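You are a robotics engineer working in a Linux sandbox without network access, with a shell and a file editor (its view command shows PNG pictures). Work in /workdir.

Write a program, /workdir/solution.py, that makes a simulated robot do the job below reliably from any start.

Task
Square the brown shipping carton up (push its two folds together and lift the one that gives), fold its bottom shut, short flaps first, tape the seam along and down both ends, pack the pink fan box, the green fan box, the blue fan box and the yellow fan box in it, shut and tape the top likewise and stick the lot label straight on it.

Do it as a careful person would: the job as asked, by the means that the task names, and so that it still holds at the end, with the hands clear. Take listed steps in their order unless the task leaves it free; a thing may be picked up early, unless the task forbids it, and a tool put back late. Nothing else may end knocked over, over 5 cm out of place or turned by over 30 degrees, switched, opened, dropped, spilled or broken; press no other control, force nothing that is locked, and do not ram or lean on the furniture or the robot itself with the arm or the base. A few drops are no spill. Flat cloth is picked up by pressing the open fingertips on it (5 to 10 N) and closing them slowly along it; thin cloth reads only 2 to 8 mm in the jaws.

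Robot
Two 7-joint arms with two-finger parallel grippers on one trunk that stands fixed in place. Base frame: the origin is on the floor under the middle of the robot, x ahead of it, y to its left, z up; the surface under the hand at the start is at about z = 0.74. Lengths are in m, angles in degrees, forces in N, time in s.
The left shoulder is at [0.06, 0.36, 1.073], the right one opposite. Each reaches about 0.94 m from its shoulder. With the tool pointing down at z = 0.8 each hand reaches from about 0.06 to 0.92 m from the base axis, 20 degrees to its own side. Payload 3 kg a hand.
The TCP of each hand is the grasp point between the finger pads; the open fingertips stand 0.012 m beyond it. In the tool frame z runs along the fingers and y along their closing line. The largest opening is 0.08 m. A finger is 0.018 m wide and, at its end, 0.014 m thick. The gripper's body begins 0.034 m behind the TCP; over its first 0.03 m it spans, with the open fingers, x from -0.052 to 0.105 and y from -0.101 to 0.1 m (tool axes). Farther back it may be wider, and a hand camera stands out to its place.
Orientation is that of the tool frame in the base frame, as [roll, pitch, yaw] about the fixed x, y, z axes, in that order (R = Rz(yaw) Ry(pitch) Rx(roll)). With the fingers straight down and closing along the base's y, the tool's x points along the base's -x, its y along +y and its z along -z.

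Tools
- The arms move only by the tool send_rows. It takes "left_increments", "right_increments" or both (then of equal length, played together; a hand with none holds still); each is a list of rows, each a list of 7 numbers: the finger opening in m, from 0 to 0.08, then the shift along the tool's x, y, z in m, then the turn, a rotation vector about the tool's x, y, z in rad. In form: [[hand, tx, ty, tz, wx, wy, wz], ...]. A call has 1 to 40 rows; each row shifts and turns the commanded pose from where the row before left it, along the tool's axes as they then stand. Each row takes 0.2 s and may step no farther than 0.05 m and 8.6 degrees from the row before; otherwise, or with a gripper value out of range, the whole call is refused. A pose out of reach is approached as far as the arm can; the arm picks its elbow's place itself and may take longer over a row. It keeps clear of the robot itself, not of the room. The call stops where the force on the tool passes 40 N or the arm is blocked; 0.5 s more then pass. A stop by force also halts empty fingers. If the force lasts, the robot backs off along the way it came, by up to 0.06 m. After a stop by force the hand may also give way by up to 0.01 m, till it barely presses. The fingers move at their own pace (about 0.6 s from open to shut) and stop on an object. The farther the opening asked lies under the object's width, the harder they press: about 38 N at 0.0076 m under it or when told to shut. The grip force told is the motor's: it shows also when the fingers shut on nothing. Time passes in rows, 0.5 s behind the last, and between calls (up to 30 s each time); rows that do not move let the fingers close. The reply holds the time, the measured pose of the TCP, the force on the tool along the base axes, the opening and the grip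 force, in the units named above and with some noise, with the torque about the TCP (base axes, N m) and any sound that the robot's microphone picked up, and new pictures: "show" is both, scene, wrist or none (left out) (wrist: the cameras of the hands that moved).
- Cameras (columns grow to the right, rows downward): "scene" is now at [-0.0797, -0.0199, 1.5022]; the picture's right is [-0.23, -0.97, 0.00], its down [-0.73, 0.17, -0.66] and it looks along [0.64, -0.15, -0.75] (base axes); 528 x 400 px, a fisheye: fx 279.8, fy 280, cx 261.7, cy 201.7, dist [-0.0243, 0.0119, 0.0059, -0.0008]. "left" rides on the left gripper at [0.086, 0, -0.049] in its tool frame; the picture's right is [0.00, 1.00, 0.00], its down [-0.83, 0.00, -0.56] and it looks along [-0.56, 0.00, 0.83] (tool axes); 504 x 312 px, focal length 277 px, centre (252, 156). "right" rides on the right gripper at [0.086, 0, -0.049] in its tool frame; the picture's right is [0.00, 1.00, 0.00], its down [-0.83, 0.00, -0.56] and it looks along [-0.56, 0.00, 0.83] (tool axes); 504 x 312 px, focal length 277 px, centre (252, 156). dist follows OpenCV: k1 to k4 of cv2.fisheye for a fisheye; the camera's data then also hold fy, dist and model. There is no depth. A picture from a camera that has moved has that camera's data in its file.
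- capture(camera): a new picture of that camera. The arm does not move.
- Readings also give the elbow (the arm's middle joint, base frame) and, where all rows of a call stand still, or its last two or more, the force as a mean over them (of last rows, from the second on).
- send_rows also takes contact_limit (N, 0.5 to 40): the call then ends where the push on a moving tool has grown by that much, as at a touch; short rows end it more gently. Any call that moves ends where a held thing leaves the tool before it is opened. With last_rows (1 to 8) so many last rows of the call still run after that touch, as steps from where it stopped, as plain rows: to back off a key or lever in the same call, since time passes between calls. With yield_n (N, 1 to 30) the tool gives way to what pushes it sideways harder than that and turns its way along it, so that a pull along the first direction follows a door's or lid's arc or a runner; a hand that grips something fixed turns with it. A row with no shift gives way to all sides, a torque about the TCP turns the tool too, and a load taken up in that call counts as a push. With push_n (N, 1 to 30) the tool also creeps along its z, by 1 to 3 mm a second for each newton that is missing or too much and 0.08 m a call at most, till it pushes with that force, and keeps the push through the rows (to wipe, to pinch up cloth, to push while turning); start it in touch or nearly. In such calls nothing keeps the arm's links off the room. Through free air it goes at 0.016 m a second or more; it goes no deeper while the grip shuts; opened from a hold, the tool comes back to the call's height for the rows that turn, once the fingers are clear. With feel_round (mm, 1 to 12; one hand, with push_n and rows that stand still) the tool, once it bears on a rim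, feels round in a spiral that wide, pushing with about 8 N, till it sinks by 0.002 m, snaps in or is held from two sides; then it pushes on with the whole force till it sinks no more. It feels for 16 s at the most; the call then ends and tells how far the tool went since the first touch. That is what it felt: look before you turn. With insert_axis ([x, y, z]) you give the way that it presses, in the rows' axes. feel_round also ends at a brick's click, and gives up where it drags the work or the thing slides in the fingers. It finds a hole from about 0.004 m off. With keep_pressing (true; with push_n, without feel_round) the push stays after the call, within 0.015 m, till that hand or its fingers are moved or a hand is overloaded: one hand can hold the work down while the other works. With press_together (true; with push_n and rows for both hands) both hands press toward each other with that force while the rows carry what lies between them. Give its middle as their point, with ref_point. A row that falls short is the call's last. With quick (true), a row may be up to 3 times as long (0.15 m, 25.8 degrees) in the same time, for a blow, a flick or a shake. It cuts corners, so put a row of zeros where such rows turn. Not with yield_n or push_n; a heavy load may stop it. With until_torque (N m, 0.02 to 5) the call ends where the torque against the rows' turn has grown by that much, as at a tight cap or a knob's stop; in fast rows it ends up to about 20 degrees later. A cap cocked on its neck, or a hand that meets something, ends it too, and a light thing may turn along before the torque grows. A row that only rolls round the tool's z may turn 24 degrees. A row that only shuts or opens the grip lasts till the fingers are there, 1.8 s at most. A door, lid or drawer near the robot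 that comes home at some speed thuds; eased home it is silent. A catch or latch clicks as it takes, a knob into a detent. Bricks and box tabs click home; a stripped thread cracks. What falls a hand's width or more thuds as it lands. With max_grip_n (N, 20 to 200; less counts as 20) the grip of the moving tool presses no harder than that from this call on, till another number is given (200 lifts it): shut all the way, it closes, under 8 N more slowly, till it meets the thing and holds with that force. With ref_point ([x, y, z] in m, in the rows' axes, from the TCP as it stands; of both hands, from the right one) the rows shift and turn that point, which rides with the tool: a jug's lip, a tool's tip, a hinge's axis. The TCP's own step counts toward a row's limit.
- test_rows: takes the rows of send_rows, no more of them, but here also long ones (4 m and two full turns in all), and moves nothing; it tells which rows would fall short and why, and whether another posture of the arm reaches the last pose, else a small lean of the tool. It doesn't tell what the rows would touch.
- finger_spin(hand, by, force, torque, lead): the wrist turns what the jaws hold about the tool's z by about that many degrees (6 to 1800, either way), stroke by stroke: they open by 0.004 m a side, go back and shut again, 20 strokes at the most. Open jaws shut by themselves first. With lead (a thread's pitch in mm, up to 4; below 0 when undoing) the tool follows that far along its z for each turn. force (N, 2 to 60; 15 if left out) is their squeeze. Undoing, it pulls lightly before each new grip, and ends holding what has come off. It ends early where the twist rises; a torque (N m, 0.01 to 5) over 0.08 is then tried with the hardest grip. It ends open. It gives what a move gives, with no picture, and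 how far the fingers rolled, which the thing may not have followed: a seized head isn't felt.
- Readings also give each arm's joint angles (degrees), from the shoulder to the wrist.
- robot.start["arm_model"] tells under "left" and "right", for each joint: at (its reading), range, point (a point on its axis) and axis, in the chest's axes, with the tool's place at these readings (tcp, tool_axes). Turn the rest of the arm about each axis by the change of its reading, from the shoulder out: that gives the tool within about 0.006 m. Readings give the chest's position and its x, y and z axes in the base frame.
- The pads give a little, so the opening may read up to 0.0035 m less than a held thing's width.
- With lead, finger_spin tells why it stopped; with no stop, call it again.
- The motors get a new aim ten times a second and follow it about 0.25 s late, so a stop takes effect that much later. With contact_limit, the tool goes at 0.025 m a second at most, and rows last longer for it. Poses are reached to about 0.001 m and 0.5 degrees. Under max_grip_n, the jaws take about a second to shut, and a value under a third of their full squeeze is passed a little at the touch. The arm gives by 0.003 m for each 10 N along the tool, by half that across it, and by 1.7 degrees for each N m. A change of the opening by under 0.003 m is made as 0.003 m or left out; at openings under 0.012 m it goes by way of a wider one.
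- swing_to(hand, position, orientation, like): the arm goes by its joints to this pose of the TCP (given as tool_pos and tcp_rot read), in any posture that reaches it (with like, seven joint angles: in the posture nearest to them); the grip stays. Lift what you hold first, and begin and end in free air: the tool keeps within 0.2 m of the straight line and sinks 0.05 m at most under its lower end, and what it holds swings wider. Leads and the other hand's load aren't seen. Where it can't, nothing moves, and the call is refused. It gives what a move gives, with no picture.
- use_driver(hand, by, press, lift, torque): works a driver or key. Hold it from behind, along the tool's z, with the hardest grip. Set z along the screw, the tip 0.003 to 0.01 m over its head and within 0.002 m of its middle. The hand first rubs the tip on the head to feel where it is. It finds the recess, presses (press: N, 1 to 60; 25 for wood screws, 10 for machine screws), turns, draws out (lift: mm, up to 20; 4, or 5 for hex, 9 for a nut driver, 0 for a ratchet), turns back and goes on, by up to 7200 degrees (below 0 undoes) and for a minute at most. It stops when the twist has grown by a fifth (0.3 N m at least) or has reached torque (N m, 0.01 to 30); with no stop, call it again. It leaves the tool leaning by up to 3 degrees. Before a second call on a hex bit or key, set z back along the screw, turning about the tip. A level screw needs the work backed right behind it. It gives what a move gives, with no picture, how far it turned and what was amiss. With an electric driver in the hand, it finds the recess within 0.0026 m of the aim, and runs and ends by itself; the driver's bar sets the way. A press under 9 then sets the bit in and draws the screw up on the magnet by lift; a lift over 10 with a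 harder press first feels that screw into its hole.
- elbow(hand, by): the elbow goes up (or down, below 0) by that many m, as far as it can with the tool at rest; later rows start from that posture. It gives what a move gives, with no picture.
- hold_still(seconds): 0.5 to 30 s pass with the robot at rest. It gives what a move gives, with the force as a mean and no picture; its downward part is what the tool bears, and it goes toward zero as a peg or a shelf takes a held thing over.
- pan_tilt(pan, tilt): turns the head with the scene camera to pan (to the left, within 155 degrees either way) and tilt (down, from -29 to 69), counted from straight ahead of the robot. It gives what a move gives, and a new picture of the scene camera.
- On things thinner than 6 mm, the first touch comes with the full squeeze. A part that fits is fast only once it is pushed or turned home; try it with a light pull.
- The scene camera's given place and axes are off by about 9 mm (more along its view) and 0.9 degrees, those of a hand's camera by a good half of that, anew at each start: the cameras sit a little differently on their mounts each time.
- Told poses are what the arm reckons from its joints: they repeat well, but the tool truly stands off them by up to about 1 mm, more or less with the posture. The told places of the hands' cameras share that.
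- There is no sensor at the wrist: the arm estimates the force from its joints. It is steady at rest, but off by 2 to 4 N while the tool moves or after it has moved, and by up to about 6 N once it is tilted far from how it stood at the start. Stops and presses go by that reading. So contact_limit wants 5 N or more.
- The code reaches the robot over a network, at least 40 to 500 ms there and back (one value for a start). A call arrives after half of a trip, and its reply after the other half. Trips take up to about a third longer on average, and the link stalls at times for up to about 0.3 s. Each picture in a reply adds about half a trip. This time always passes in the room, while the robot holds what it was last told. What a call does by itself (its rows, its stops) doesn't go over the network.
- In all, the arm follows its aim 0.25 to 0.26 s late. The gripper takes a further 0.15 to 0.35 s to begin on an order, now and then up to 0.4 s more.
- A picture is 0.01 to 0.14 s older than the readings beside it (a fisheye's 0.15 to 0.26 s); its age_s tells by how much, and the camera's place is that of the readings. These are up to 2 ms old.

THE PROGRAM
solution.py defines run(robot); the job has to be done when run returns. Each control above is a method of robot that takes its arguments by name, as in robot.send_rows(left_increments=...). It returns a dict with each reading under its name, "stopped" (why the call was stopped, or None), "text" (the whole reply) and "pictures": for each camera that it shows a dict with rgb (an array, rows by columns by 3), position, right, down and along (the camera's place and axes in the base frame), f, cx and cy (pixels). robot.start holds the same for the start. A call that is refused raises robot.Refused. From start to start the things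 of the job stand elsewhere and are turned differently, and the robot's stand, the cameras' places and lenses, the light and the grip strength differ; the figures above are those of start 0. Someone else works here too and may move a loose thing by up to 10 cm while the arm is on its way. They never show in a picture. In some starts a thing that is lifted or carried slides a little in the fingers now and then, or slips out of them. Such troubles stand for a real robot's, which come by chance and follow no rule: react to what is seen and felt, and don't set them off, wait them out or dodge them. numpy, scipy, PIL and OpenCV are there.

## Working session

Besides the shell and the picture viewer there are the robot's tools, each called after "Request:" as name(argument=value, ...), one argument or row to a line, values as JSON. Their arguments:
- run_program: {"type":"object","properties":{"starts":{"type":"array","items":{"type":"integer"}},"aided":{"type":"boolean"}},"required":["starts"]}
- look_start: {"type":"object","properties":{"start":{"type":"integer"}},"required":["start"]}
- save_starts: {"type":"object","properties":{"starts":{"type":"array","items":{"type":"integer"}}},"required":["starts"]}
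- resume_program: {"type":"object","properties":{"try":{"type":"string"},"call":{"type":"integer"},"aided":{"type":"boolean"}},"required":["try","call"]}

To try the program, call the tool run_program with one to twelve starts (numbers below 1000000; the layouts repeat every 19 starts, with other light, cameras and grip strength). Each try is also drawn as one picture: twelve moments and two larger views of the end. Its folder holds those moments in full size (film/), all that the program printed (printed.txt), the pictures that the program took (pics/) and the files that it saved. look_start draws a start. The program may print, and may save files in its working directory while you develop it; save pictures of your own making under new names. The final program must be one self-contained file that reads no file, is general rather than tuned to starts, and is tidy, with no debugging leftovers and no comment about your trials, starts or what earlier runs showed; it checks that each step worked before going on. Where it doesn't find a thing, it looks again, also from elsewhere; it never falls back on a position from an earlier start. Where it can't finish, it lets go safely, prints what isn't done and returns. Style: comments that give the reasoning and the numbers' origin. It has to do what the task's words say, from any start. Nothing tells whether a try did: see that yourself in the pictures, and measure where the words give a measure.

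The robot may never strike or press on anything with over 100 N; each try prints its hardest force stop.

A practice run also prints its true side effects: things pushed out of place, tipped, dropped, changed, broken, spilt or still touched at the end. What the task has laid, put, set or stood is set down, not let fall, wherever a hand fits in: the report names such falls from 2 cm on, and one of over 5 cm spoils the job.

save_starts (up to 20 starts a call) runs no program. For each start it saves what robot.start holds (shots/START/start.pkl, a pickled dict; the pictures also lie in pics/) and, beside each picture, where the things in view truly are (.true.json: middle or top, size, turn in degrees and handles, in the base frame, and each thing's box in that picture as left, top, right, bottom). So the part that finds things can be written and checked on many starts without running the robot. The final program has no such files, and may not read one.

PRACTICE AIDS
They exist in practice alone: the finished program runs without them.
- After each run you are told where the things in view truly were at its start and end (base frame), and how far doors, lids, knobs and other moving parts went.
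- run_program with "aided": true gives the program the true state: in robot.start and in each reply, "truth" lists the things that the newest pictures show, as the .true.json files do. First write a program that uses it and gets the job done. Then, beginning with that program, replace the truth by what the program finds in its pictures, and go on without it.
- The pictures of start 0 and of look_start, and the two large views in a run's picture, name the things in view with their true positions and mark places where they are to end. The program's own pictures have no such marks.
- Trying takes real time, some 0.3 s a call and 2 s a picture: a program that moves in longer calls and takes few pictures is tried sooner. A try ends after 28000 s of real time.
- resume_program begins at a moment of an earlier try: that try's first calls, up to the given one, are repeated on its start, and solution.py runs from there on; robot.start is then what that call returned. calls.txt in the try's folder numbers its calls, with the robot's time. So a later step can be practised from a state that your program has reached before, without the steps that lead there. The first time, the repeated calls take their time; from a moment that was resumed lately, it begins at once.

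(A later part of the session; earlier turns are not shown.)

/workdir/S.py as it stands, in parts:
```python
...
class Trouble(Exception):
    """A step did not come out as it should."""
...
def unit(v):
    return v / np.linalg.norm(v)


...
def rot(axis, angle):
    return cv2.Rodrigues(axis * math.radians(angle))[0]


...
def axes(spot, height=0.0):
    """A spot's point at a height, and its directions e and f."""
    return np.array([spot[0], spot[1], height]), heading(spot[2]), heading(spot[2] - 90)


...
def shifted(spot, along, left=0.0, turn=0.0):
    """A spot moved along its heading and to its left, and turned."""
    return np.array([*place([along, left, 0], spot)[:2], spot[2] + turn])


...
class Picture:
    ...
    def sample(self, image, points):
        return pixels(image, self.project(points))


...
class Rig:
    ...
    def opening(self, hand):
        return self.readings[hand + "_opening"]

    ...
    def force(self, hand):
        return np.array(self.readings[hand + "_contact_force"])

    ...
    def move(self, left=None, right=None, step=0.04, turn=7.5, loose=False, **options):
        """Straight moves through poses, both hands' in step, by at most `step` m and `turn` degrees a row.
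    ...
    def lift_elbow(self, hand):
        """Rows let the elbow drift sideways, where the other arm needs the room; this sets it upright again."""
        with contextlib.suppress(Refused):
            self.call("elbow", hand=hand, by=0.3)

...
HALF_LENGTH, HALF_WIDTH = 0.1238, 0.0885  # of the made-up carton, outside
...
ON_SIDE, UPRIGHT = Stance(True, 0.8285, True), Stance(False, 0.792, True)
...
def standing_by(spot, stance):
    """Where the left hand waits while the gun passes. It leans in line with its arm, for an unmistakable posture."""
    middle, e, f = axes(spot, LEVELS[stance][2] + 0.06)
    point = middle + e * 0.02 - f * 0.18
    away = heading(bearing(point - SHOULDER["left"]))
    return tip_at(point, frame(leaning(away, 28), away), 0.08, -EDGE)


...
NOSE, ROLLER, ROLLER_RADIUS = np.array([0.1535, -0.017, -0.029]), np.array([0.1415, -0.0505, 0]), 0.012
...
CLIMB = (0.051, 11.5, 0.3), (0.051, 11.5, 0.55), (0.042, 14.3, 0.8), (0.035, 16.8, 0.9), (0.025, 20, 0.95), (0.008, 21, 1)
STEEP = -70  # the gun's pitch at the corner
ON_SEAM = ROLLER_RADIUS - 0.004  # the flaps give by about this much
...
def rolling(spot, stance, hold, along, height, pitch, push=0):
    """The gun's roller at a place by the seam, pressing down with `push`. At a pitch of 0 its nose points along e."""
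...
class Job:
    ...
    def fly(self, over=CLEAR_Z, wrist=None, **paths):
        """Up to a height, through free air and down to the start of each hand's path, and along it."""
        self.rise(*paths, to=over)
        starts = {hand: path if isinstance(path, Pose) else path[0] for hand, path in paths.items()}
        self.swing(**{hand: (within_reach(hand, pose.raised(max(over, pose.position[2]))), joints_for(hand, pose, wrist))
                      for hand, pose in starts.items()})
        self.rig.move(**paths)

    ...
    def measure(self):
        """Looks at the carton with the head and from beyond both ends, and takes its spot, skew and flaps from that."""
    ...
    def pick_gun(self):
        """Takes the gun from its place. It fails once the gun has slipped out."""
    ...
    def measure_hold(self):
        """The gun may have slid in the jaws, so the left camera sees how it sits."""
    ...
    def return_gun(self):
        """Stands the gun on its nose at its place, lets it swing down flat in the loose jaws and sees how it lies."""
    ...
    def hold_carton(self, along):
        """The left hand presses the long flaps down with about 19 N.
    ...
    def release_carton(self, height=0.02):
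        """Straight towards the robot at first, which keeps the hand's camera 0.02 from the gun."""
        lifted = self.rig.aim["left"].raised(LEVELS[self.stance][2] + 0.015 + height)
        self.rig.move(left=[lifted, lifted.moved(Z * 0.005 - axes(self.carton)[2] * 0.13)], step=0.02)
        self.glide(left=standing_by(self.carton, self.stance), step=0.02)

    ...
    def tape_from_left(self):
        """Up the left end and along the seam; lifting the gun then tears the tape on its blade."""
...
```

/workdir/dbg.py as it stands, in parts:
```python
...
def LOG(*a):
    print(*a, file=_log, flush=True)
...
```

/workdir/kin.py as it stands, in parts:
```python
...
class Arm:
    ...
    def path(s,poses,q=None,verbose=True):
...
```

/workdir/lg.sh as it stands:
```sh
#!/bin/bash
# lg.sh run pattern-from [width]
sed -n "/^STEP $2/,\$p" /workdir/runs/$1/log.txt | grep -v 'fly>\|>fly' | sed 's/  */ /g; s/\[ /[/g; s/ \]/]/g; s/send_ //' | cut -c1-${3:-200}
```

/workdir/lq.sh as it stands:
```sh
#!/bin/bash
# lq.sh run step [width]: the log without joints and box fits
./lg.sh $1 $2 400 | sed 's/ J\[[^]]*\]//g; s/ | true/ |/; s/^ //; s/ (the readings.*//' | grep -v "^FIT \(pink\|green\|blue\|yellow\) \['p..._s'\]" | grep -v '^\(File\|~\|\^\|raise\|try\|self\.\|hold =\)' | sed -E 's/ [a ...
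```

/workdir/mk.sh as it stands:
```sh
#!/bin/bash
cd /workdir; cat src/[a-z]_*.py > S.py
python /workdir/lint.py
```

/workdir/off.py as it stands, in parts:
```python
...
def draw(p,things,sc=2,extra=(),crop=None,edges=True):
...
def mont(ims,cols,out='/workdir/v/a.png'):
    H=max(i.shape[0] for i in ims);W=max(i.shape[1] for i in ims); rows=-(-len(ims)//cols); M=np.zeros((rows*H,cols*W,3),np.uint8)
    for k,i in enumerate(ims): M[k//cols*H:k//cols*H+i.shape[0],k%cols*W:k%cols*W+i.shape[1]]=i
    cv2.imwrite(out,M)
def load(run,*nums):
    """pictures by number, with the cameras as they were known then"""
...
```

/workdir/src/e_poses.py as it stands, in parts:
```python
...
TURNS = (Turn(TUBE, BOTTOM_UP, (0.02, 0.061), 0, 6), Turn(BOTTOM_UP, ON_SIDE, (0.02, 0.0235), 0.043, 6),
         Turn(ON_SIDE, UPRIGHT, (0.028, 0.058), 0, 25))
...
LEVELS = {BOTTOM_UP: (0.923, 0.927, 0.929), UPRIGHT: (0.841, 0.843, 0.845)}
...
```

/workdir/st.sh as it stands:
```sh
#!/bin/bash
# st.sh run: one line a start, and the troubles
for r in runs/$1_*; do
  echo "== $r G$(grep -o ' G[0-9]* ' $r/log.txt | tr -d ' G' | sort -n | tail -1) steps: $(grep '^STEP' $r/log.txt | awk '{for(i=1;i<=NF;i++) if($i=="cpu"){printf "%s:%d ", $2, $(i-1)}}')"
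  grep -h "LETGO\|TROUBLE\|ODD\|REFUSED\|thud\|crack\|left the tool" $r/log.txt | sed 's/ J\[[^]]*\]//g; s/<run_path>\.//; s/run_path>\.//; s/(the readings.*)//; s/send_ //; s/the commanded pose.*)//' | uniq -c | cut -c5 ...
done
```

View /workdir/v/a.png

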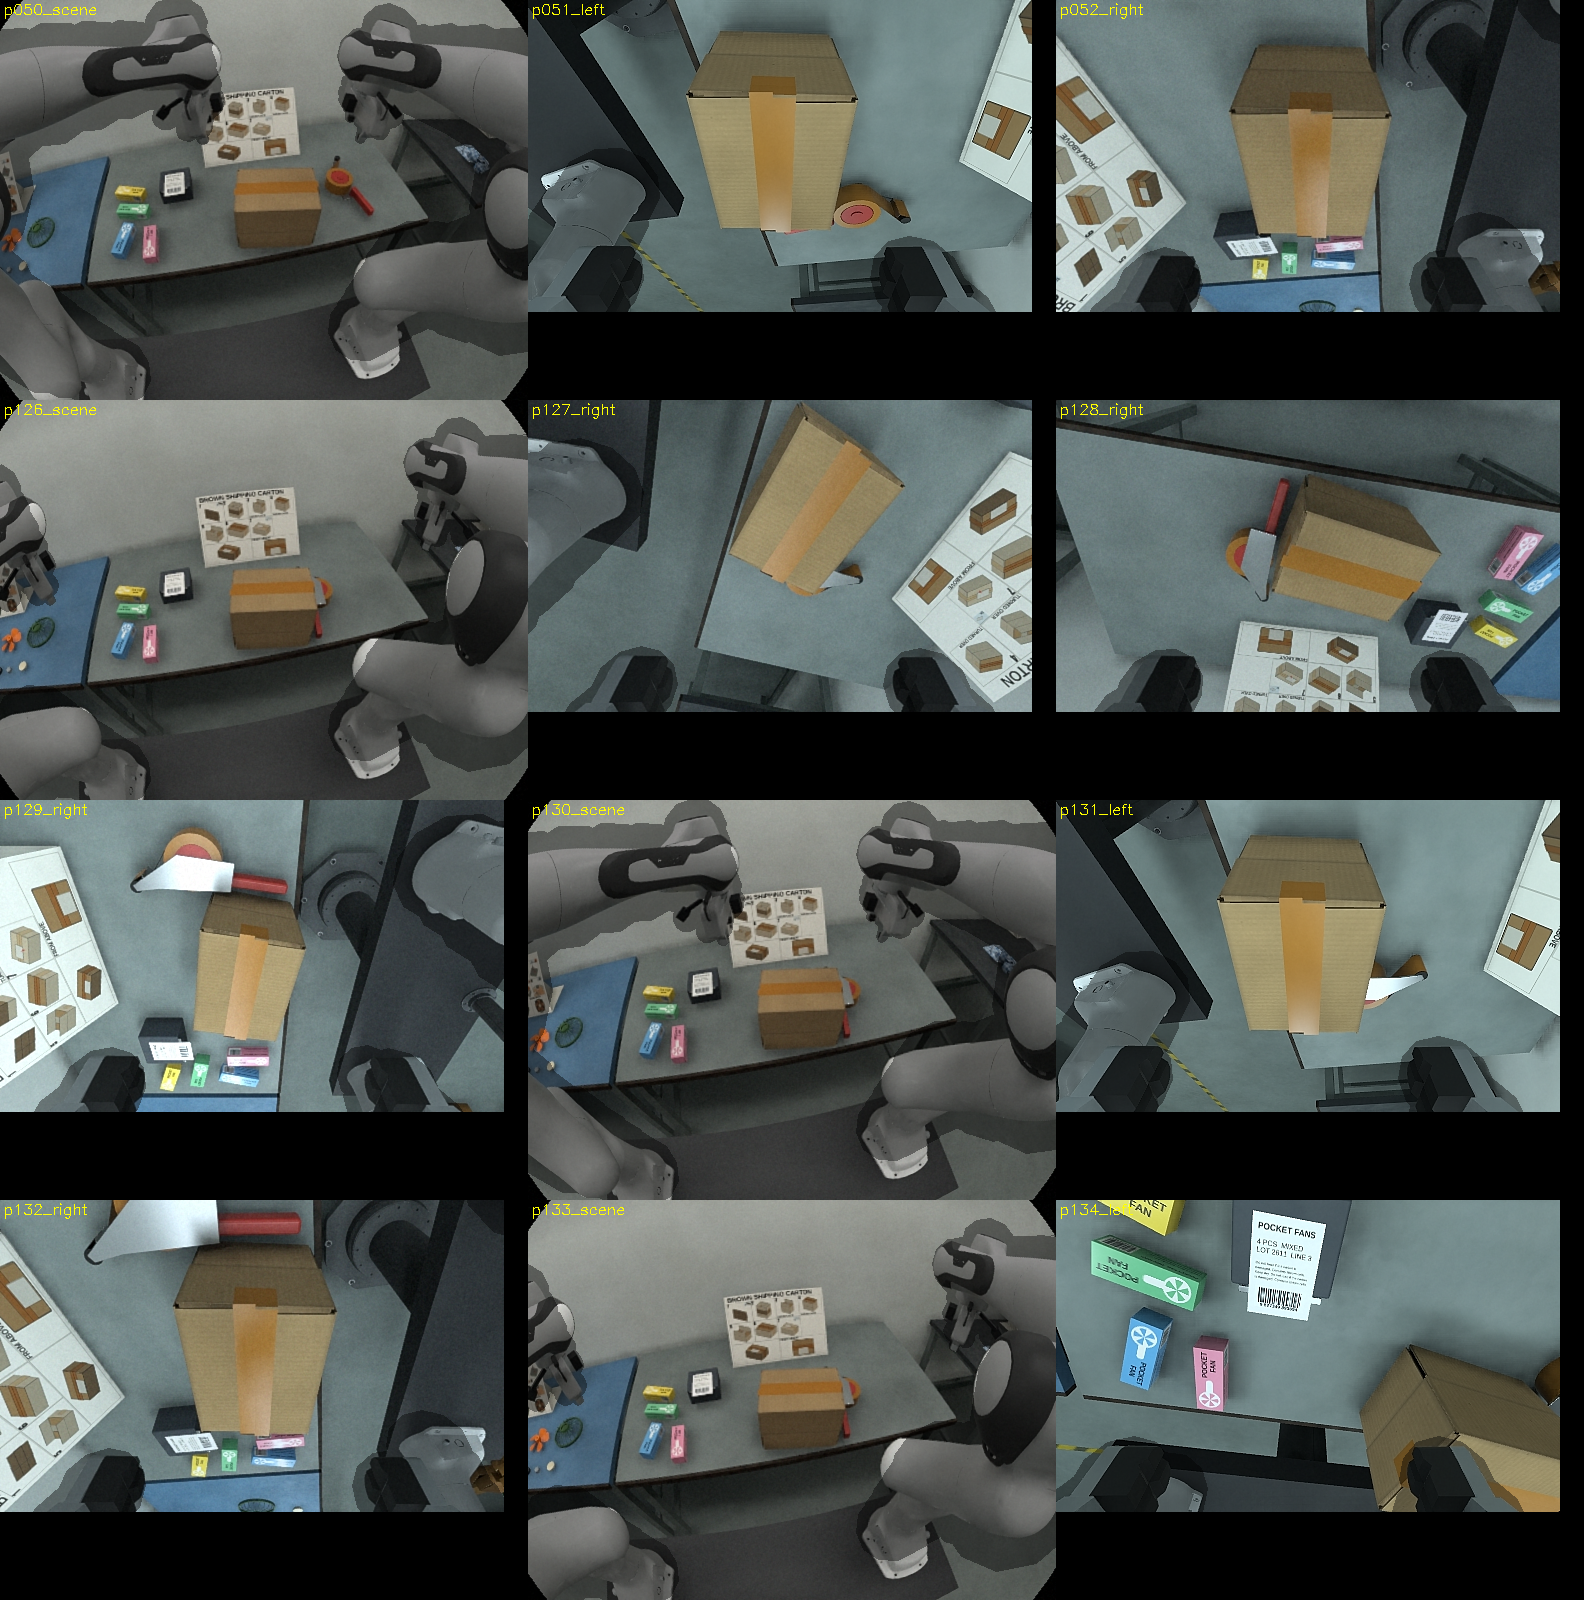

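```bash
cd /workdir && grep -n "^def up_the_end" -B22 -A22 src/e_poses.py; ./lq.sh 119_start61 5 130 | sed -n 20,28p; ./st.sh 119 | grep "==" | cut -c1-40; grep -h "start_strip" runs/119_start61/log.txt | sed -n 2,6p | cut -c1-200
```

```text
226-
227-def showing(work):
228-    """The gun hangs low over the open table beyond the right end; the left camera looks along its plate, which then hides nothing."""
229-    nose = np.array([work[0] + 0.16, work[1] - 0.29, 35])
230-    return {"left": gaze(axes(shifted(nose, -0.055), 0.92)[0], nose[2] - 90, 0.38, 29),
231-            "right": pivoting(shifted(nose, *-NOSE[:2]), NOMINAL_HOLD, NOMINAL_HOLD[0]).moved(Z * 0.05)}
232-
233-
234-def gun_approach(spot, stance, hold):
235-    """From the right, over the raised flaps, to beside the left end.
236-
237-    It passes nearer the robot, to stay in reach, and ends farther from it, to let the left hand in.
238-    """
239-    way = (-0.27, 0.06, -75, -0.07), (-0.15, 0.08, -55, 0.06), (0, 0.08, -55, 0), (0.17, 0.075, -60, 0), (0.19, 0.01, -72, -0.07)
240-    return [rolling(spot, stance, hold, *key).moved(-nearer * axes(spot)[2]) for *key, nearer in way]
241-
242-
243-def gun_turning(spot, stance, hold):
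244-    """The gun hangs beyond the right end and turns half round, the way that the wrist's last joint allows."""
245-    return [rolling(shifted(spot, -0.2, 0, turn), stance, hold, 0, 0.06, -85) for turn in (0, 90, 180)]
246-
247-
248:def up_the_end(spot, stance, hold, grip):
249-    """The roller's way up the end at the spot's head, which gives by 0.003, and over the seam.
250-
251-    4 N take 3 degrees of the wrist's give, and a grip of 22 N has to be pried by 12 degrees more. At the top the push is
252-    eased and the roller lifted, since pried jaws would leave it behind the edge.
253-    """
254-    gun, most = partial(rolling, spot, stance, hold), np.interp(grip, (22, 36), (17, 9))
255-    path = []
256-    for depth, lean, share in (*CLIMB, (*CLIMB[-1][:2], 0)):
257-        pose = gun(HALF_LENGTH + ROLLER_RADIUS - 0.003, -depth, lean - 90)
258-        path.append(pose._replace(R=rot(axes(spot)[2], -most * share) @ pose.R))
259-    return [*path, gun(0.137, 0.012, STEEP), gun(0.128, 0.026, STEEP), gun(0.11, 0.026, STEEP)]
260-
261-
262-# A `grip` on a fan box: camera at its tail (0) or head (180), TCP beyond its middle, lean, TCP's height.
263-PACKING_GRIPS = [(flip, 0.018, 0, 0.771) for flip in (0, 180)]
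264-OTHER_GRIPS = [(flip, offset, lean, z) for lean in (0, 12, -12, 24, -24) for z in (0.771, 0.776)
265-               for offset in (0.016, -0.016, 0.034, -0.034) for flip in (0, 180)]
266-
267-
268-def on_box(spot, grip):
269-    flip, offset, lean, z = grip
270-    return Pose(np.append(spot[:2], z) + heading(spot[2] + flip) * offset, down(spot[2] + flip, lean), 0.066)
430.1 start_strip:2180 R [0.514 -0.034 1.155] F[-2 0 -3] o0.022 
439.0 start_strip:2181 R [0.496 -0.129 1.172] F[-1 4 -4] o0.027 rip 
446.8 start_strip:2181 R [0.491 -0.153 1.223] F[0 1 -5] o0.022 rip 
448.3 start_strip:2184 R [0.49 -0.161 1.218] F[-1 1 -4] o0.022 
449.3 start_strip:2184 R [0.491 -0.16 1.215] F[0 0 -4] o0.022 
450.3 start_strip:2184 R [0.49 -0.159 1.213] F[-2 -1 -2] o0.022 
451.3 start_strip:2184 R [0.49 -0.159 1.212] F[-3 -2 4] o0.022 rip 
453.9 release_carton:2168 L [0.342 -0.25 0.969] F[1 0 2] o0.052 
456.1 glide:1551 L [0.309 -0.151 1.003] F[2 0 2] o0.080 
== runs/119_start59 G31 steps: 0:0 1:52 
== runs/119_start61 G21 steps: 0:0 1:57 
== runs/119_start62 G24 steps: 0:0 1:64 
== runs/119_start63 G21 steps: 0:0 1:51 
== runs/119_start64 G37 steps: 0:0 1:48 
== runs/119_start65 G39 steps: 0:0 1:50 
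== runs/119_start66 G37 steps: 0:0 1:62 
== runs/119_start67 G34 steps: 0:0 1:51 
== runs/119_start70 G41 steps: 0:0 1:53 
== runs/119_start72 G22 steps: 0:0 1:60 
== runs/119_start74 G30 steps: 0:0 1:55 
== runs/119_start75 G32 steps: 0:0 1:48 
  424.8 send_ start_strip>hold_carton:2160 L [ 0.471 -0.273  0.944] F[ 1  2 22] o0.051 J[  80   37  -26  105   -8    2 -148]   
  430.1 send_ tape_from_left>start_strip:2180 R [ 0.514 -0.034  1.155] F[-2  0 -3] o0.022 J[-18  -4  50 110  11  70  38]   
  439.0 send_ tape_from_left>start_strip:2181 R [ 0.496 -0.129  1.172] F[-1  4 -4] o0.027 J[-22 -18  42 118  18  77  24] rip  
  446.8 send_ tape_from_left>start_strip:2181 R [ 0.491 -0.153  1.223] F[ 0  1 -5] o0.022 J[-20 -24  32 119  33  79  13] rip  
  448.3 send_ tape_from_left>start_strip:2184 R [ 0.49  -0.161  1.218] F[-1  1 -4] o0.022 J[-20 -24  31 120  33  79  12]   
```

```bash
cd /workdir && grep -n "^CLIMB" -B3 -A2 src/e_poses.py; cat > k83.py <<'E'
from off import *
import sys,re
def legs(P,spot,top):
    middle,e,f=axes(spot,top); out=[]
    for side in (1,-1):
        best=0
        for p in P:
            n=0
            for depth in np.arange(0.01,0.1,0.002):
                point=middle+side*e*HALF_LENGTH-Z*depth
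                points = point + f * np.array([[-0.008], [0.008], [-0.055], [0.055]])
                if unit(p.data['position']-point)@(side*e)<0.2: break
                s=p.sample(abs(p.chroma)/(p.bright+1),points)
                if s[:2].min()/s[2:].mean()<1.3: break
                n=depth
            best=max(best,n)
        out.append(round(best,3))
    return out
for d in sorted(glob.glob(f'runs/{sys.argv[1]}_*')):
    L=open(d+'/log.txt').read(); G=max(map(int,re.findall(r' G(\d+) ',L)))
    o=[]
    for m in re.finditer(r'STEP (5|14) .*?(?=\nSTEP|\Z)',L,re.S):
        for k in re.finditer(r"FIT card \['p(\d+)_s\w*', 'p(\d+)_l\w*', 'p(\d+)_r\w*'\] \[\s*(\S+)\s+(\S+)\s+(\S+)",m.group(0)):
            P=load(d[5:],*map(int,k.groups()[:3])); spot=np.array(list(map(float,k.groups()[3:])))
            o.append((m.group(1),legs(P,spot,LEVELS[TURNS[0].after if m.group(1)=='5' else UPRIGHT][2])))
    print(d[5:],G,' '.join(f'{a}:{b[0]:.3f},{b[1]:.3f}' for a,b in o[:5]))
E
python3 k83.py 119; python3 k83.py 114
```

```text
177-# weight helps, the more the farther it leans over the carton; going down, it would hinder. So each end gets a strip that
178-# starts low on it. CLIMB has the roller's depths, the leans at which the gun's side plate clears the edge, and shares of
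179-# the angle by which the hand turns against the gun. That keeps growing, as pried jaws press only while they open.
180:CLIMB = (0.051, 11.5, 0.3), (0.051, 11.5, 0.55), (0.042, 14.3, 0.8), (0.035, 16.8, 0.9), (0.025, 20, 0.95), (0.008, 21, 1)
181-STEEP = -70  # the gun's pitch at the corner
182-ON_SEAM = ROLLER_RADIUS - 0.004  # the flaps give by about this much
119_start59 31 5:0.062,0.060 14:0.100,0.100
119_start61 21 5:0.042,0.042 5:0.042,0.042 5:0.042,0.042 5:0.042,0.042 5:0.042,0.042
119_start62 24 5:0.060,0.060 14:0.100,0.100
119_start63 21 5:0.040,0.000 5:0.040,0.000 5:0.040,0.000
119_start64 37 5:0.056,0.000 5:0.058,0.000 5:0.058,0.000
119_start65 39 5:0.058,0.056 14:0.100,0.100
119_start66 37 5:0.058,0.060 14:0.100,0.100
119_start67 34 5:0.058,0.062 14:0.100,0.100
119_start70 41 5:0.060,0.060 14:0.100,0.100
119_start72 22 5:0.062,0.062 14:0.100,0.100
119_start74 30 5:0.060,0.062 14:0.100,0.100
119_start75 32 5:0.060,0.056 14:0.100,0.100
114_start41 30 5:0.000,0.000 5:0.000,0.000 5:0.000,0.000 5:0.060,0.060
```

```bash
cd /workdir && cat > k84.py <<'E'
from off import *
P=load('119_start61',128,127,52,51)
mont([draw(P[0],[],3,crop=(160,200,350,312)),draw(P[1],[],3,crop=(350,40,504,312)),draw(P[2],[],3,crop=(0,40,140,312))],3)
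E
python3 k84.py; ls v | head -30
```

```text
a.png
b.png
m0.png
m1.png
m2.png
m3.png
```

View /workdir/v/a.png

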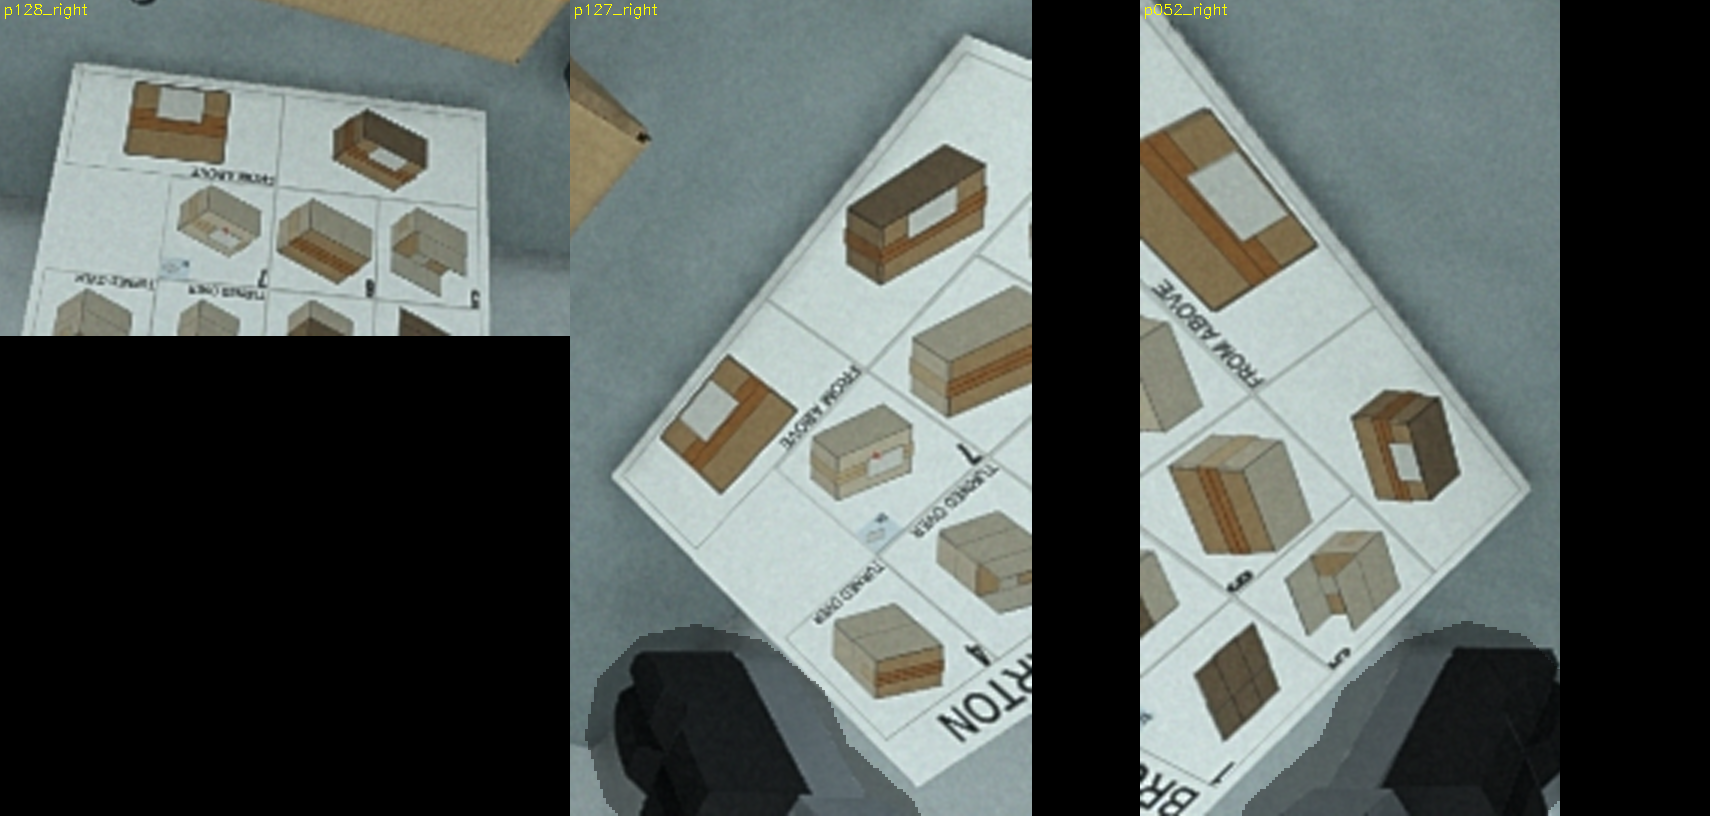

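```bash
cd /workdir && cat ex.py dev.py | head -60; sed -n 56,78p dbg.py; grep -n "^STEP" runs/119_start61/log.txt | cut -c1-100; grep -n "def rolling" -A12 src/e_poses.py; sed -n 172,180p src/e_poses.py
```

```text
#!/usr/bin/env python
"""ex.py file [run_dir step]: solution.py = S + dbg + an experiment (defines exp(job))"""
import sys,subprocess
subprocess.run(['./dev.py','99',*sys.argv[2:]],cwd='/workdir')
s=open('/workdir/solution.py').read()
s=s.replace("    for i, (name, step) in enumerate(steps):\n        if i < first","    LOG('STEP 0'); return exp(job)\n    for i, (name, step) in enumerate(steps):\n        if i < first")
open('/workdir/solution.py','w').write(s+'\n'+open(sys.argv[1]).read())
#!/usr/bin/env python
"""dev.py [until] [run_dir step]: builds solution.py with the development wrapper"""
import sys,subprocess,pickle,base64,re
subprocess.run('./mk.sh',cwd='/workdir')
a=sys.argv[1:]; until=int(a[0]) if a else 99; res=None
if len(a)>1:
    clock,st=pickle.load(open(f'/workdir/runs/{a[1]}/state{a[2]}.pkl','rb')); res=base64.b64encode(pickle.dumps(st)).decode()
    L=[l.split() for l in open(f'/workdir/runs/{a[1]}/calls.txt') if l[0].isdigit()]
    print('call',min(L,key=lambda l:abs(float(l[1])-clock)),clock)
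open('/workdir/solution.py','w').write(open('/workdir/S.py').read()+open('/workdir/dbg.py').read()+f'\nRESUME={res!r}\nUNTIL={until}\nSNAP={tuple(__import__("os").environ.get("SNAP","").split())!r}\n')
        LOG('FIT', t.colour, [getattr(p, 'tag', '')[:6] for p in pictures][:3], t.values.round(4), f'm{t.match:.2f} n{t.evidence}', '| true', T.get('centre'), T.get('yaw'), T.get('tilt'), extra)
@_wrap(Job, 'let_go')
def _(orig, self):
    LOG('LETGO', traceback.format_exc().strip().splitlines()[-1][-200:], [f'{f.name}:{f.lineno}' for f in traceback.extract_tb(sys.exc_info()[2])][1:4]); orig(self)
def run(robot):
    global _log
    _log = open('log.txt', 'w')
    job = Job(robot); steps = job.steps(); first = 0
    if RESUME:
        first, state, cams, aims = pickle.loads(base64.b64decode(RESUME))
        job.__dict__.update(state); job.gun_home = job.gun if job.gun_home is None else job.gun_home; job.stance = job.stance and Stance(*job.stance)
        for n, (cast, error) in cams.items(): job.rig.cameras[n].cast, job.rig.cameras[n].error = cast, error
        for h in HANDS: job.rig.aim[h] = job.rig.aim[h].opened(aims[h])
    for i, (name, step) in enumerate(steps):
        if i < first: continue
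        pickle.dump((job.rig.readings['clock'], (i, {k: tuple(v) if isinstance(v, Stance) else v for k, v in job.__dict__.items() if k not in ("rig", "pictures", "put_back")}, {n: (c.cast, c.error) for n, c in job.rig.cameras.items()}, {h: job.rig.aim[h].opening for h in HANDS})), open(f'state{i}.pkl', 'wb'))
        if i >= UNTIL: break
        LOG('STEP', i, name, job.rig.readings['clock'], 'cpu', round(time.process_time()), 'carton', job.carton, 'work', job.work)
        try: job.attempt(step) if hasattr(job, 'attempt') else step()
        except Trouble as e:
            LOG('TROUBLE', e); print('TROUBLE in', i, name, ':', e)
            return
    print('all steps done', job.rig.readings['clock'])
1:STEP 0 look at the table 0.0 cpu 1 carton None work None
44:STEP 1 square the carton up 57.0 cpu 4 carton [ 0.545  -0.1703 89.8839] work None
108:STEP 2 stand it bottom up 207.0 cpu 9 carton [ 0.5297 -0.1881 89.0679] work [ 0.478 -0.2   80.  
132:STEP 3 fold the short bottom flaps 257.6 cpu 10 carton [ 0.4824 -0.2011 79.3525] work [ 0.478 -0
147:STEP 4 fold the long bottom flaps 305.1 cpu 10 carton [ 0.4831 -0.2007 79.4839] work [ 0.478 -0.
162:STEP 5 tape the bottom 353.9 cpu 11 carton [ 0.4848 -0.2005 79.3792] work [ 0.478 -0.2   80.   ]
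202:def rolling(spot, stance, hold, along, height, pitch, push=0):
203-    """The gun's roller at a place by the seam, pressing down with `push`. At a pitch of 0 its nose points along e."""
204-    middle, e, f = axes(spot, LEVELS[stance][2] + height)
205-    gun, hand = rot(f, pitch) @ np.column_stack([e, Z, f]), gun_holding(hold)
206-    lever = gun @ (ROLLER - hand.position)
207-    # Measured give in m per N: the arm's and the card's, and the wrist's across the long lever of the gun.
208-    soft = np.cross(f, unit(lever))
209-    return Pose(middle + e * along - lever - push * (0.0007 * Z + 0.0029 * soft * soft[2]), gun @ hand.R, 0.0)
210-
211-
212-def righting(gun, pitch):
213-    """The hand's way from a fallen gun's handle, gripped at a pitch, till the gun stands on its nose, leaning to the shoulder."""
214-    def nose_height(R):

# The jaws hold the gun's handle; a `hold` is the gun's pitch in them and the TCP's x and z in the gun's frame.
NOMINAL_HOLD = (85, -0.1255, 0)  # the handle's tail then just swings past the palm
NOSE, ROLLER, ROLLER_RADIUS = np.array([0.1535, -0.017, -0.029]), np.array([0.1415, -0.0505, 0]), 0.012
# The tape sticks under 4 N, but the handle pries the jaws open at 0.032 N m per N of grip. Going up an end, the gun's
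# weight helps, the more the farther it leans over the carton; going down, it would hinder. So each end gets a strip that
# starts low on it. CLIMB has the roller's depths, the leans at which the gun's side plate clears the edge, and shares of
# the angle by which the hand turns against the gun. That keeps growing, as pried jaws press only while they open.
CLIMB = (0.051, 11.5, 0.3), (0.051, 11.5, 0.55), (0.042, 14.3, 0.8), (0.035, 16.8, 0.9), (0.025, 20, 0.95), (0.008, 21, 1)
```

```bash
cd /workdir && sed -n 1,166p src/c_rig.py
```

```text
# ---------------------------------------------------------------- moving the robot

class Pose(NamedTuple):
    """A hand's place, orientation and opening; an opening of None stays as it is."""
    position: np.ndarray
    R: np.ndarray
    opening: float = None

    def moved(self, shift):
        return self._replace(position=self.position + shift)

    def raised(self, z):
        return self.moved(Z * (z - self.position[2]))

    def opened(self, opening):
        return self._replace(opening=opening)

    def carrying(self, points):
        """Points of the pose's own frame in the base frame."""
        return points @ self.R.T + self.position


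def tip_at(point, R, opening, x=0.0, y=0.0):
    """The pose that puts a point (x, y) of the plane of the fingertips at `point`."""
    return Pose(point - R @ [x, y, 0.012], R, opening)


def increment(start, goal):
    """The row that leads from one pose to another."""
    spin = Rotation.from_matrix(start.R.T @ goal.R).as_rotvec()
    opening = start.opening if goal.opening is None else goal.opening
    return [float(value) for value in (opening, *((goal.position - start.position) @ start.R), *spin)]


def between(start, goal, share):
    opening, *row = increment(start, goal)
    shift, spin = np.reshape(row, (2, 3)) * share
    return Pose(start.position + start.R @ shift, start.R @ cv2.Rodrigues(spin)[0], opening)


# Among the things a hand sinks by no more than this a row: with the stop's delay, a blow then stays under 85 N.
SINK = 0.011


class Touched(Trouble):
    """The arm, or a hand with a contact limit, has met something."""


class Dropped(Trouble):
    """What a hand held has left it."""


class FellShort(Trouble):
    """An arm has come to the end of its reach or of a joint."""


class Refused(Trouble):
    """The robot has not taken a call."""


class Rig:
    """The robot's calls, in terms of poses in the base frame."""

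    def __init__(self, robot):
        self.robot, self.readings = robot, dict(robot.start)
        self.aim = {hand: self.pose(hand) for hand in HANDS}
        self.cameras = {name: Camera(name) for name in ("scene", *HANDS)}

    def call(self, control, **arguments):
        try:
            reply = getattr(self.robot, control)(**arguments)
        except self.robot.Refused as refusal:
            raise Refused(f"the robot refused a call ({refusal})") from None
        self.readings.update(reply, heard=reply.get("heard") or "")
        return reply

    def pose(self, hand):
        R = Rotation.from_euler("xyz", self.readings[hand + "_tcp_rot"], degrees=True).as_matrix()
        return Pose(np.array(self.readings[hand + "_tool_pos"]), R, min(0.08, max(0.0, self.opening(hand))))

    def opening(self, hand):
        return self.readings[hand + "_opening"]

    def joints(self, hand):
        return np.array(self.readings[hand + "_joint angles"])

    def force(self, hand):
        return np.array(self.readings[hand + "_contact_force"])

    def wait(self, seconds):
        self.call("hold_still", seconds=seconds)

    def move(self, left=None, right=None, step=0.04, turn=7.5, loose=False, **options):
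        """Straight moves through poses, both hands' in step, by at most `step` m and `turn` degrees a row.

        Any stop is trouble, except with `loose` that something has left the jaws.
        """
        paths = {hand: [path] if isinstance(path, Pose) else list(path)
                 for hand, path in zip(HANDS, (left, right)) if path is not None}
        poses = {hand: [self.aim[hand]] for hand in paths}
        for i in range(max(map(len, paths.values()))):
            legs = {hand: (poses[hand][-1], path[min(i, len(path) - 1)]) for hand, path in paths.items()}
            sizes = [np.linalg.norm(np.reshape(increment(*leg)[1:], (2, 3)), axis=1) for leg in legs.values()]
            sinking = [start.position[2] - goal.position[2] for start, goal in legs.values() if goal.position[2] < 1.05]
            count = max(1, math.ceil(max(*np.max(sizes, 0) / [step, math.radians(turn)], max(sinking, default=0) / SINK) - 1e-6))
            for hand, leg in legs.items():
                poses[hand] += [between(*leg, (k + 1) / count) for k in range(count)]
        while len(poses[hand]) > 1:
            rows = {hand + "_increments": [increment(*pair) for pair in zip(way, way[1:41])] for hand, way in poses.items()}
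            reply = self.call("send_rows", **rows, **options)
            stop = reply["stopped"] or next((key for key in reply if "out of reach" in key), None)
            row = re.search(r"row (\d+)", stop or "")
            poses = {hand: way[min(int(row[1]) if row else 40, len(way) - 1):] for hand, way in poses.items()}
            for hand, way in poses.items():
                self.aim[hand] = self.pose(hand).opened(way[0].opening) if stop else way[0]
            if stop and loose and "left the tool" in stop:
                return self.move(**poses, step=step, turn=turn, loose=loose, **options)
            if stop:
                kinds = {"as much as was asked": Touched, "blocked": Touched, "left the tool": Dropped, "out of reach": FellShort}
                raise next((kinds[words] for words in kinds if words in stop), Trouble)(f"a move ended early ({stop})")

    def grip(self, hand, opening, force=200):
        """Opens or shuts the fingers, with at most this force, and gives the opening they come to."""
        self.move(**{hand: [self.aim[hand].opened(opening)] * 6}, max_grip_n=force, loose=True)
        return self.opening(hand)

    def swing(self, hand, pose, like):
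        """Goes through free air to a pose, in the posture most like some joint angles, and tells if it got there.

        Where the way to that posture is barred the robot takes any other one, so the elbow's place is checked.
        """
        def go(position, R, joints):
            angles = Rotation.from_matrix(R).as_euler("xyz", degrees=True)
            try:
                reply = self.call("swing_to", hand=hand, position=position.tolist(), orientation=angles.tolist(), like=joints.tolist())
            except Refused:
                return False
            self.aim[hand] = self.pose(hand).opened(self.aim[hand].opening)
            if reply["stopped"]:
                raise Trouble(f"the {hand} arm was stopped: {reply['stopped']}")
            return np.linalg.norm(reply[hand + "_elbow"] - arm_points(hand, joints)[0]) < 0.12

        like = min((joints for joints, _ in postures(hand, pose.position, pose.R)), key=partial(unlike, like), default=like)
        if go(pose.position, pose.R, like):
            return True
        # A wide change of the wrist strays too far from the straight line: stop half way, fingers down or on the joints' own way.
        ends, half_way = np.array([self.pose(hand).position, pose.position]), (like + self.joints(hand)) / 2
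        middle = np.append(ends.mean(0)[:2], ends[:, 2].max() + 0.03)
        stops = [(middle, down(yaw), joints) for yaw in range(0, 360, 15) for joints, _ in postures(hand, middle, down(yaw))[:1]]
        stops = sorted(stops, key=lambda stop: unlike(stop[2], half_way))[:3]
        *_, tcp, frames = arm_points(hand, half_way)
        if tcp[2] > ends[:, 2].min():
            stops.append((tcp, frames[6], half_way))
        return any(go(*stop) and go(pose.position, pose.R, like) for stop in stops)

    def lift_elbow(self, hand):
        """Rows let the elbow drift sideways, where the other arm needs the room; this sets it upright again."""
        with contextlib.suppress(Refused):
            self.call("elbow", hand=hand, by=0.3)

    def picture(self, name):
        data = self.call("capture", camera=name)["pictures"][name]
        robot = [arm_spheres(hand, self.joints(hand)) for hand in HANDS] + [hand_spheres(*self.pose(hand)) for hand in HANDS]
        return Picture(self.cameras[name], data, np.concatenate(robot))
```

```bash
cd /workdir && cat > x76.py <<'E'
def leg_of(job, side, p):
    middle,e,f=axes(job.carton,LEVELS[job.stance][2]); n=0
    for depth in np.arange(0.01,0.1,0.002):
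        point=middle+side*e*HALF_LENGTH-Z*depth
        points = point + f * np.array([[-0.008], [0.008], [-0.055], [0.055]])
        s=p.sample(abs(p.chroma)/(p.bright+1),points)
        if s[:2].min()/s[2:].mean()<1.3: break
        n=depth
    return n
def exp(job):
    rig=job.rig
    V=[(17,4,(0.3,0.55,0.8,0.9)),(21,2,(0.3,0.6,0.85,0.92)),(21,4,(0.3,0.6,0.85,0.92)),(21,8,(0.25,0.6,0.9,0.95)),(26,8,(0.25,0.6,0.9,0.95))]
    cur={}
    def start_strip(turn, held_at):
        self=job; hold=job.hold; most,speed,sh=cur['v']
        rig.lift_elbow("right"); self.hold_carton(held_at)
        spot = shifted(self.carton, 0, 0, turn)
        rig.move(right=[rolling(spot, self.stance, hold, *key) for key in ((0.18, 0, -78), (0.17, -0.05, -83))], step=0.008)
        gun=partial(rolling, spot, self.stance, hold); path=[]
        for (depth,lean,_),share in zip((*CLIMB,CLIMB[-1]),(*sh,0.97,1,0)):
            pose = gun(HALF_LENGTH + ROLLER_RADIUS - 0.003, -depth, lean - 90)
            path.append(pose._replace(R=rot(axes(spot)[2], -most * share) @ pose.R))
        path+=[gun(0.137, 0.012, STEEP), gun(0.128, 0.026, STEEP), gun(0.11, 0.026, STEEP)]
        rig.move(right=path[0], step=0.003, turn=2)
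        rig.move(right=path[1:3], step=0.003*speed/2, turn=speed)
        LOG('PRY',cur['v'],rig.readings['heard'],rig.opening('right'),rig.force('right'),rig.readings['right_finger_force'])
        rig.move(right=path[3:], step=0.003, turn=2)
        for slide in np.arange(0.017, -0.008, -0.003):
            self.hold = hold - np.array([0, slide, 0])
            rig.move(right=rolling(spot, self.stance, self.hold, 0.11, ON_SEAM, STEEP, 4), step=0.004)
            if "rip" in rig.readings["heard"]:
                return self.release_carton()
        raise Trouble('no')
    job.start_strip=start_strip
    for v in V:
        cur['v']=v
        job.pick_gun(); job.measure_hold(); h=job.hold
        job.fly(left=standing_by(job.carton, job.stance)); job.tape_from_left(); job.measure_hold()
        LOG('HOLD',h,job.hold)
        job.return_gun(); job.measure()
        n=leg_of(job,1,job.pictures[1]); LOG('LEG',v,n)
        if n>0.052: break
E
./ex.py x76.py 119_start61 5
```

```text
call ['145', '353.9', 's', 'send_rows'] 353.9
```

Request:
resume_program(
  try="119_start61",
  call=145,
  aided=true,
)

```text
start 61: the program ran to its end; ended at 684 s after 136 calls; force stops 0; side effects: none; picture: runs/120_start61/film.png
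truly, at the start (base frame, m): brown shipping carton middle [0.545, -0.085, 0.742], turned -90.0 degrees; pink fan box middle [0.51, 0.115, 0.759], turned 0.0 degrees; brown shipping carton inside top [0.5, -0.085, 0.828], turned -90.0 degrees; green fan box middle [0.643, 0.307, 0.759], turned 76.0 degrees; blue fan box middle [0.512, 0.334, 0.759], turned 163.0 degrees; yellow fan box middle [0.744, 0.33, 0.759], turned -110.0 degrees; lot label middle [0.695, 0.13, 0.815], turned -90.0 degrees; brown shipping carton left bottom flap middle [0.455, -0.05, 0.749], turned to 0.0 degrees (shut 90.0, open 0.0); brown shipping carton left wall middle [0.545, -0.05, 0.749], turned to 2.0 degrees (shut 90.0, open 0.0); brown shipping carton front bottom flap middle [0.451, -0.085, 0.742], turned to 0.0 degrees (shut 90.0, open 0.0); brown shipping carton left top flap middle [0.635, -0.05, 0.749], turned to 0.0 degrees (shut 90.0, open 0.0); brown shipping carton front top flap middle [0.639, -0.085, 0.742], turned to 0.0 degrees (shut 90.0, open 0.0); brown shipping carton back bottom flap middle [0.451, -0.255, 0.752], turned to 0.0 degrees (shut 90.0, open 0.0); brown shipping carton back wall middle [0.545, -0.255, 0.752], turned to 178.0 degrees (shut 90.0, open 0.0); brown shipping carton back top flap middle [0.639, -0.255, 0.752], turned to 0.0 degrees (shut 90.0, open 0.0); label feeder middle [0.721, 0.13, 0.777], turned -90.0 degrees
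truly, at the end (base frame, m): brown shipping carton middle [0.397, -0.181, 0.876], turned -100.0 degrees; pink fan box middle [0.48, 0.23, 0.759], turned 0.0 degrees; brown shipping carton inside top [0.482, -0.196, 0.921], turned -100.0 degrees; green fan box middle [0.643, 0.307, 0.759], turned 76.0 degrees; blue fan box middle [0.512, 0.334, 0.759], turned 163.0 degrees; yellow fan box middle [0.744, 0.33, 0.759], turned -110.0 degrees; lot label middle [0.695, 0.13, 0.815], turned -90.0 degrees; brown shipping carton left bottom flap middle [0.493, -0.122, 0.923], turned to 90.4 degrees (shut 90.0, open 0.0); brown shipping carton right bottom flap middle [0.47, -0.277, 0.922], turned to 91.2 degrees (shut 90.0, open 0.0); brown shipping carton left wall middle [0.502, -0.079, 0.876], turned to 87.7 degrees (shut 90.0, open 0.0); brown shipping carton right wall middle [0.461, -0.32, 0.876], turned to 87.7 degrees (shut 90.0, open 0.0); brown shipping carton front bottom flap middle [0.439, -0.189, 0.927], turned to 90.3 degrees (shut 90.0, open 0.0); brown shipping carton back bottom flap middle [0.524, -0.21, 0.927], turned to 90.3 degrees (shut 90.0, open 0.0); brown shipping carton back wall middle [0.567, -0.217, 0.876], turned to 92.3 degrees (shut 90.0, open 0.0); brown shipping carton left top flap middle [0.502, -0.079, 0.787], turned to 0.0 degrees (shut 90.0, open 0.0); brown shipping carton right top flap middle [0.461, -0.319, 0.787], turned to -0.0 degrees (shut 90.0, open 0.0)
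truly, parts that move: brown shipping carton left bottom flap turns from 90 (shut) to 0 (open) degrees: 0 at the start, 0 to 148.7 on the way, 90.4 at the end; brown shipping carton left wall turns from 90 (shut) to 0 (open) degrees: 2 at the start, 2 to 134.4 on the way, 87.7 at the end; brown shipping carton front bottom flap turns from 90 (shut) to 0 (open) degrees: 0 at the start, 0 to 90.3 on the way, 90.3 at the end; brown shipping carton left top flap turns from 90 (shut) to 0 (open) degrees: 0 at the start, 0 to 0 on the way, 0 at the end; brown shipping carton front top flap turns from 90 (shut) to 0 (open) degrees: 0 at the start, -0.8 to 2.1 on the way, 1.8 at the end; brown shipping carton back bottom flap turns from 90 (shut) to 0 (open) degrees: 0 at the start, 0 to 90.3 on the way, 90.3 at the end; brown shipping carton back wall turns from 90 (shut) to 0 (open) degrees: 178 at the start, 45.6 to 178 on the way, 92.3 at the end; brown shipping carton back top flap turns from 90 (shut) to 0 (open) degrees: 0 at the start, -0.1 to 3.4 on the way, -0.1 at the end
```

```bash
cd /workdir && grep -h "PRY\|HOLD\|LEG\|LETGO" runs/120_start61/log.txt | cut -c1-150
```

```text
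FIT gun ['p004_l'] [85.9209 -0.1322  0.0013] m0.74 n160 | true [0.605, -0.491, 0.937] 35.0 72 TRUEHOLD 86.1 -0.1314 0.0031
PRY (17, 4, (0.3, 0.55, 0.8, 0.9))  0.0262 [-0.6  3.5 -4.6] 21.6
FIT gun ['p008_l'] [88.2733 -0.1392  0.0028] m0.76 n146 | true [0.6, -0.493, 0.928] 35.0 74 TRUEHOLD 88.2 -0.1389 0.0046
HOLD [85.9209 -0.1322  0.0013] [88.2733 -0.1392  0.0028]
LEG (17, 4, (0.3, 0.55, 0.8, 0.9)) 0.042
FIT gun ['p018_l'] [85.6349 -0.1305  0.0025] m0.70 n147 | true [0.607, -0.491, 0.938] 35.0 71 TRUEHOLD 85.9 -0.1297 0.0040
PRY (21, 2, (0.3, 0.6, 0.85, 0.92)) rip 0.0279 [-1.6  4.9 -4.9] 21.7
FIT gun ['p022_l'] [87.4697 -0.1409  0.0025] m0.74 n157 | true [0.605, -0.49, 0.927] 35.0 73 TRUEHOLD 87.5 -0.1395 0.0040
HOLD [85.6349 -0.1305  0.0025] [87.4697 -0.1409  0.0025]
LEG (21, 2, (0.3, 0.6, 0.85, 0.92)) 0.062000000000000006
```

```bash
cd /workdir && grep -n "class Picture" -A62 src/b_vision.py | cut -d- -f2- | cut -c1-160; grep -n "^def block\|^def cuboid\|^def brick\|^SHUT_CARTON\|^LEVELS" -A1 src/*.py | cut -c1-200
```

```text
24:class Picture:
    def __init__(self, camera, data, spheres=()):
        self.camera, self.data = camera, data
        self.told_axes = Rotation.from_matrix(np.column_stack([data["right"], data["down"], data["along"]]))
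        rgb = cv2.GaussianBlur(data["rgb"].astype(np.float32), (0, 0), 0.7)
        bright, chroma = brightness_and_chroma(rgb)
        grey = (abs(chroma) < 0.2 * bright) & (bright > 40) & (bright < 230)
        if camera.cast is None:
            camera.cast = np.median(rgb[grey] / bright[grey][:, None], 0)
        self.bright, self.chroma = brightness_and_chroma(rgb / camera.cast)
        self.clear = np.ones(bright.shape, np.uint8)
        self.hide(spheres)
        # Light and dark are judged against the table within the arms' reach.
        ahead = grid((0, 0, 0), np.arange(0.5, 0.76, 0.01), np.arange(-0.6, 0.26, 0.01), TABLE)
        levels = self.sample(bright, ahead)[self.sample(grey * self.clear, ahead) > 0.99]
        self.grey_level = float(np.median(levels if len(levels) > 100 else bright))

    def pose(self):
        error = self.camera.error
        return (self.data["position"] + self.told_axes.apply(error[:3]),
                (self.told_axes * Rotation.from_rotvec(error[3:])).as_matrix())

    def project(self, points):
        position, R = self.pose()
        x, y, z = np.moveaxis((points - position) @ R, -1, 0)
        d = self.data
        if d.get("model") == "fisheye":
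            radius = np.maximum(np.hypot(x, y), 1e-9)
            angle = np.arctan2(radius, z)
            scale = angle * np.polyval([*d["dist"][::-1], 1], angle ** 2) / radius
        else:
            scale = 1 / np.maximum(z, 0.005)
        return np.stack([d["cx"] + d["f"] * x * scale, d["cy"] + d.get("fy", d["f"]) * y * scale], -1)

    def hide(self, spheres):
        """Marks what the robot's spheres cover, with a seam of a quarter of their radius."""
        position, R = self.pose()
        circle = np.array([heading(a) for a in range(0, 360, 30)])
        for *centre, radius in spheres:
            sight = centre - position
            if np.linalg.norm(sight) > 2 * radius and unit(sight) @ R[:, 2] > 0.3:
                rim = centre + (1.25 * radius + 0.003) * circle @ frame(unit(sight), Z + 0.3 * X).T
                cv2.fillConvexPoly(self.clear, np.int32(self.project(rim)), 0)

    def mask(self, colour):
        if colour in COLOURS:
            hue, tolerance, saturation = COLOURS[colour]
            turned = self.chroma * np.exp(-1j * math.radians(hue))
            return (abs(np.angle(turned, deg=True)) < tolerance) & (turned.real > saturation * self.bright + 2)
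        low, high = {"dark": (0, 0.55), "table": (0.6, 1.4), "white": (1.5, 99)}[colour]
        level = self.bright / self.grey_level
        return (level > low) & (level < high) & (abs(self.chroma) < 0.2 * self.bright + 12 * (colour == "dark"))

    def signal(self, colour):
        """How much of a colour a pixel holds. It is linear in the pixel, so a blurred edge lies at half height."""
        if colour == "white":
            return self.bright
        hue, tolerance, _ = COLOURS[colour]
        turned = self.chroma * np.exp(-1j * math.radians(hue))
        off_hue = np.maximum(abs(turned.imag) - sind(tolerance) * turned.real, 0)
        return np.maximum(turned.real - 4 * off_hue, 0)

    def silhouette(self, quads):
src/a_base.py:96:def cuboid(low, high):
src/a_base.py-97-    """The six faces of a box between two corners, as quads."""
--
src/d_things.py:19:SHUT_CARTON = cuboid((-HALF_LENGTH, -FLAP, -2 * HALF_WALL), (HALF_LENGTH, FLAP, 0))  # under its top face
src/d_things.py-20-FAN_BOX = cuboid(-BOX_HALF, BOX_HALF) + Z * (TABLE + BOX_HALF[2])
--
src/e_poses.py:116:LEVELS = {BOTTOM_UP: (0.923, 0.927, 0.929), UPRIGHT: (0.841, 0.843, 0.845)}
src/e_poses.py-117-HINGE_ALONG, HINGE_ACROSS = 0.122, 0.087
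```

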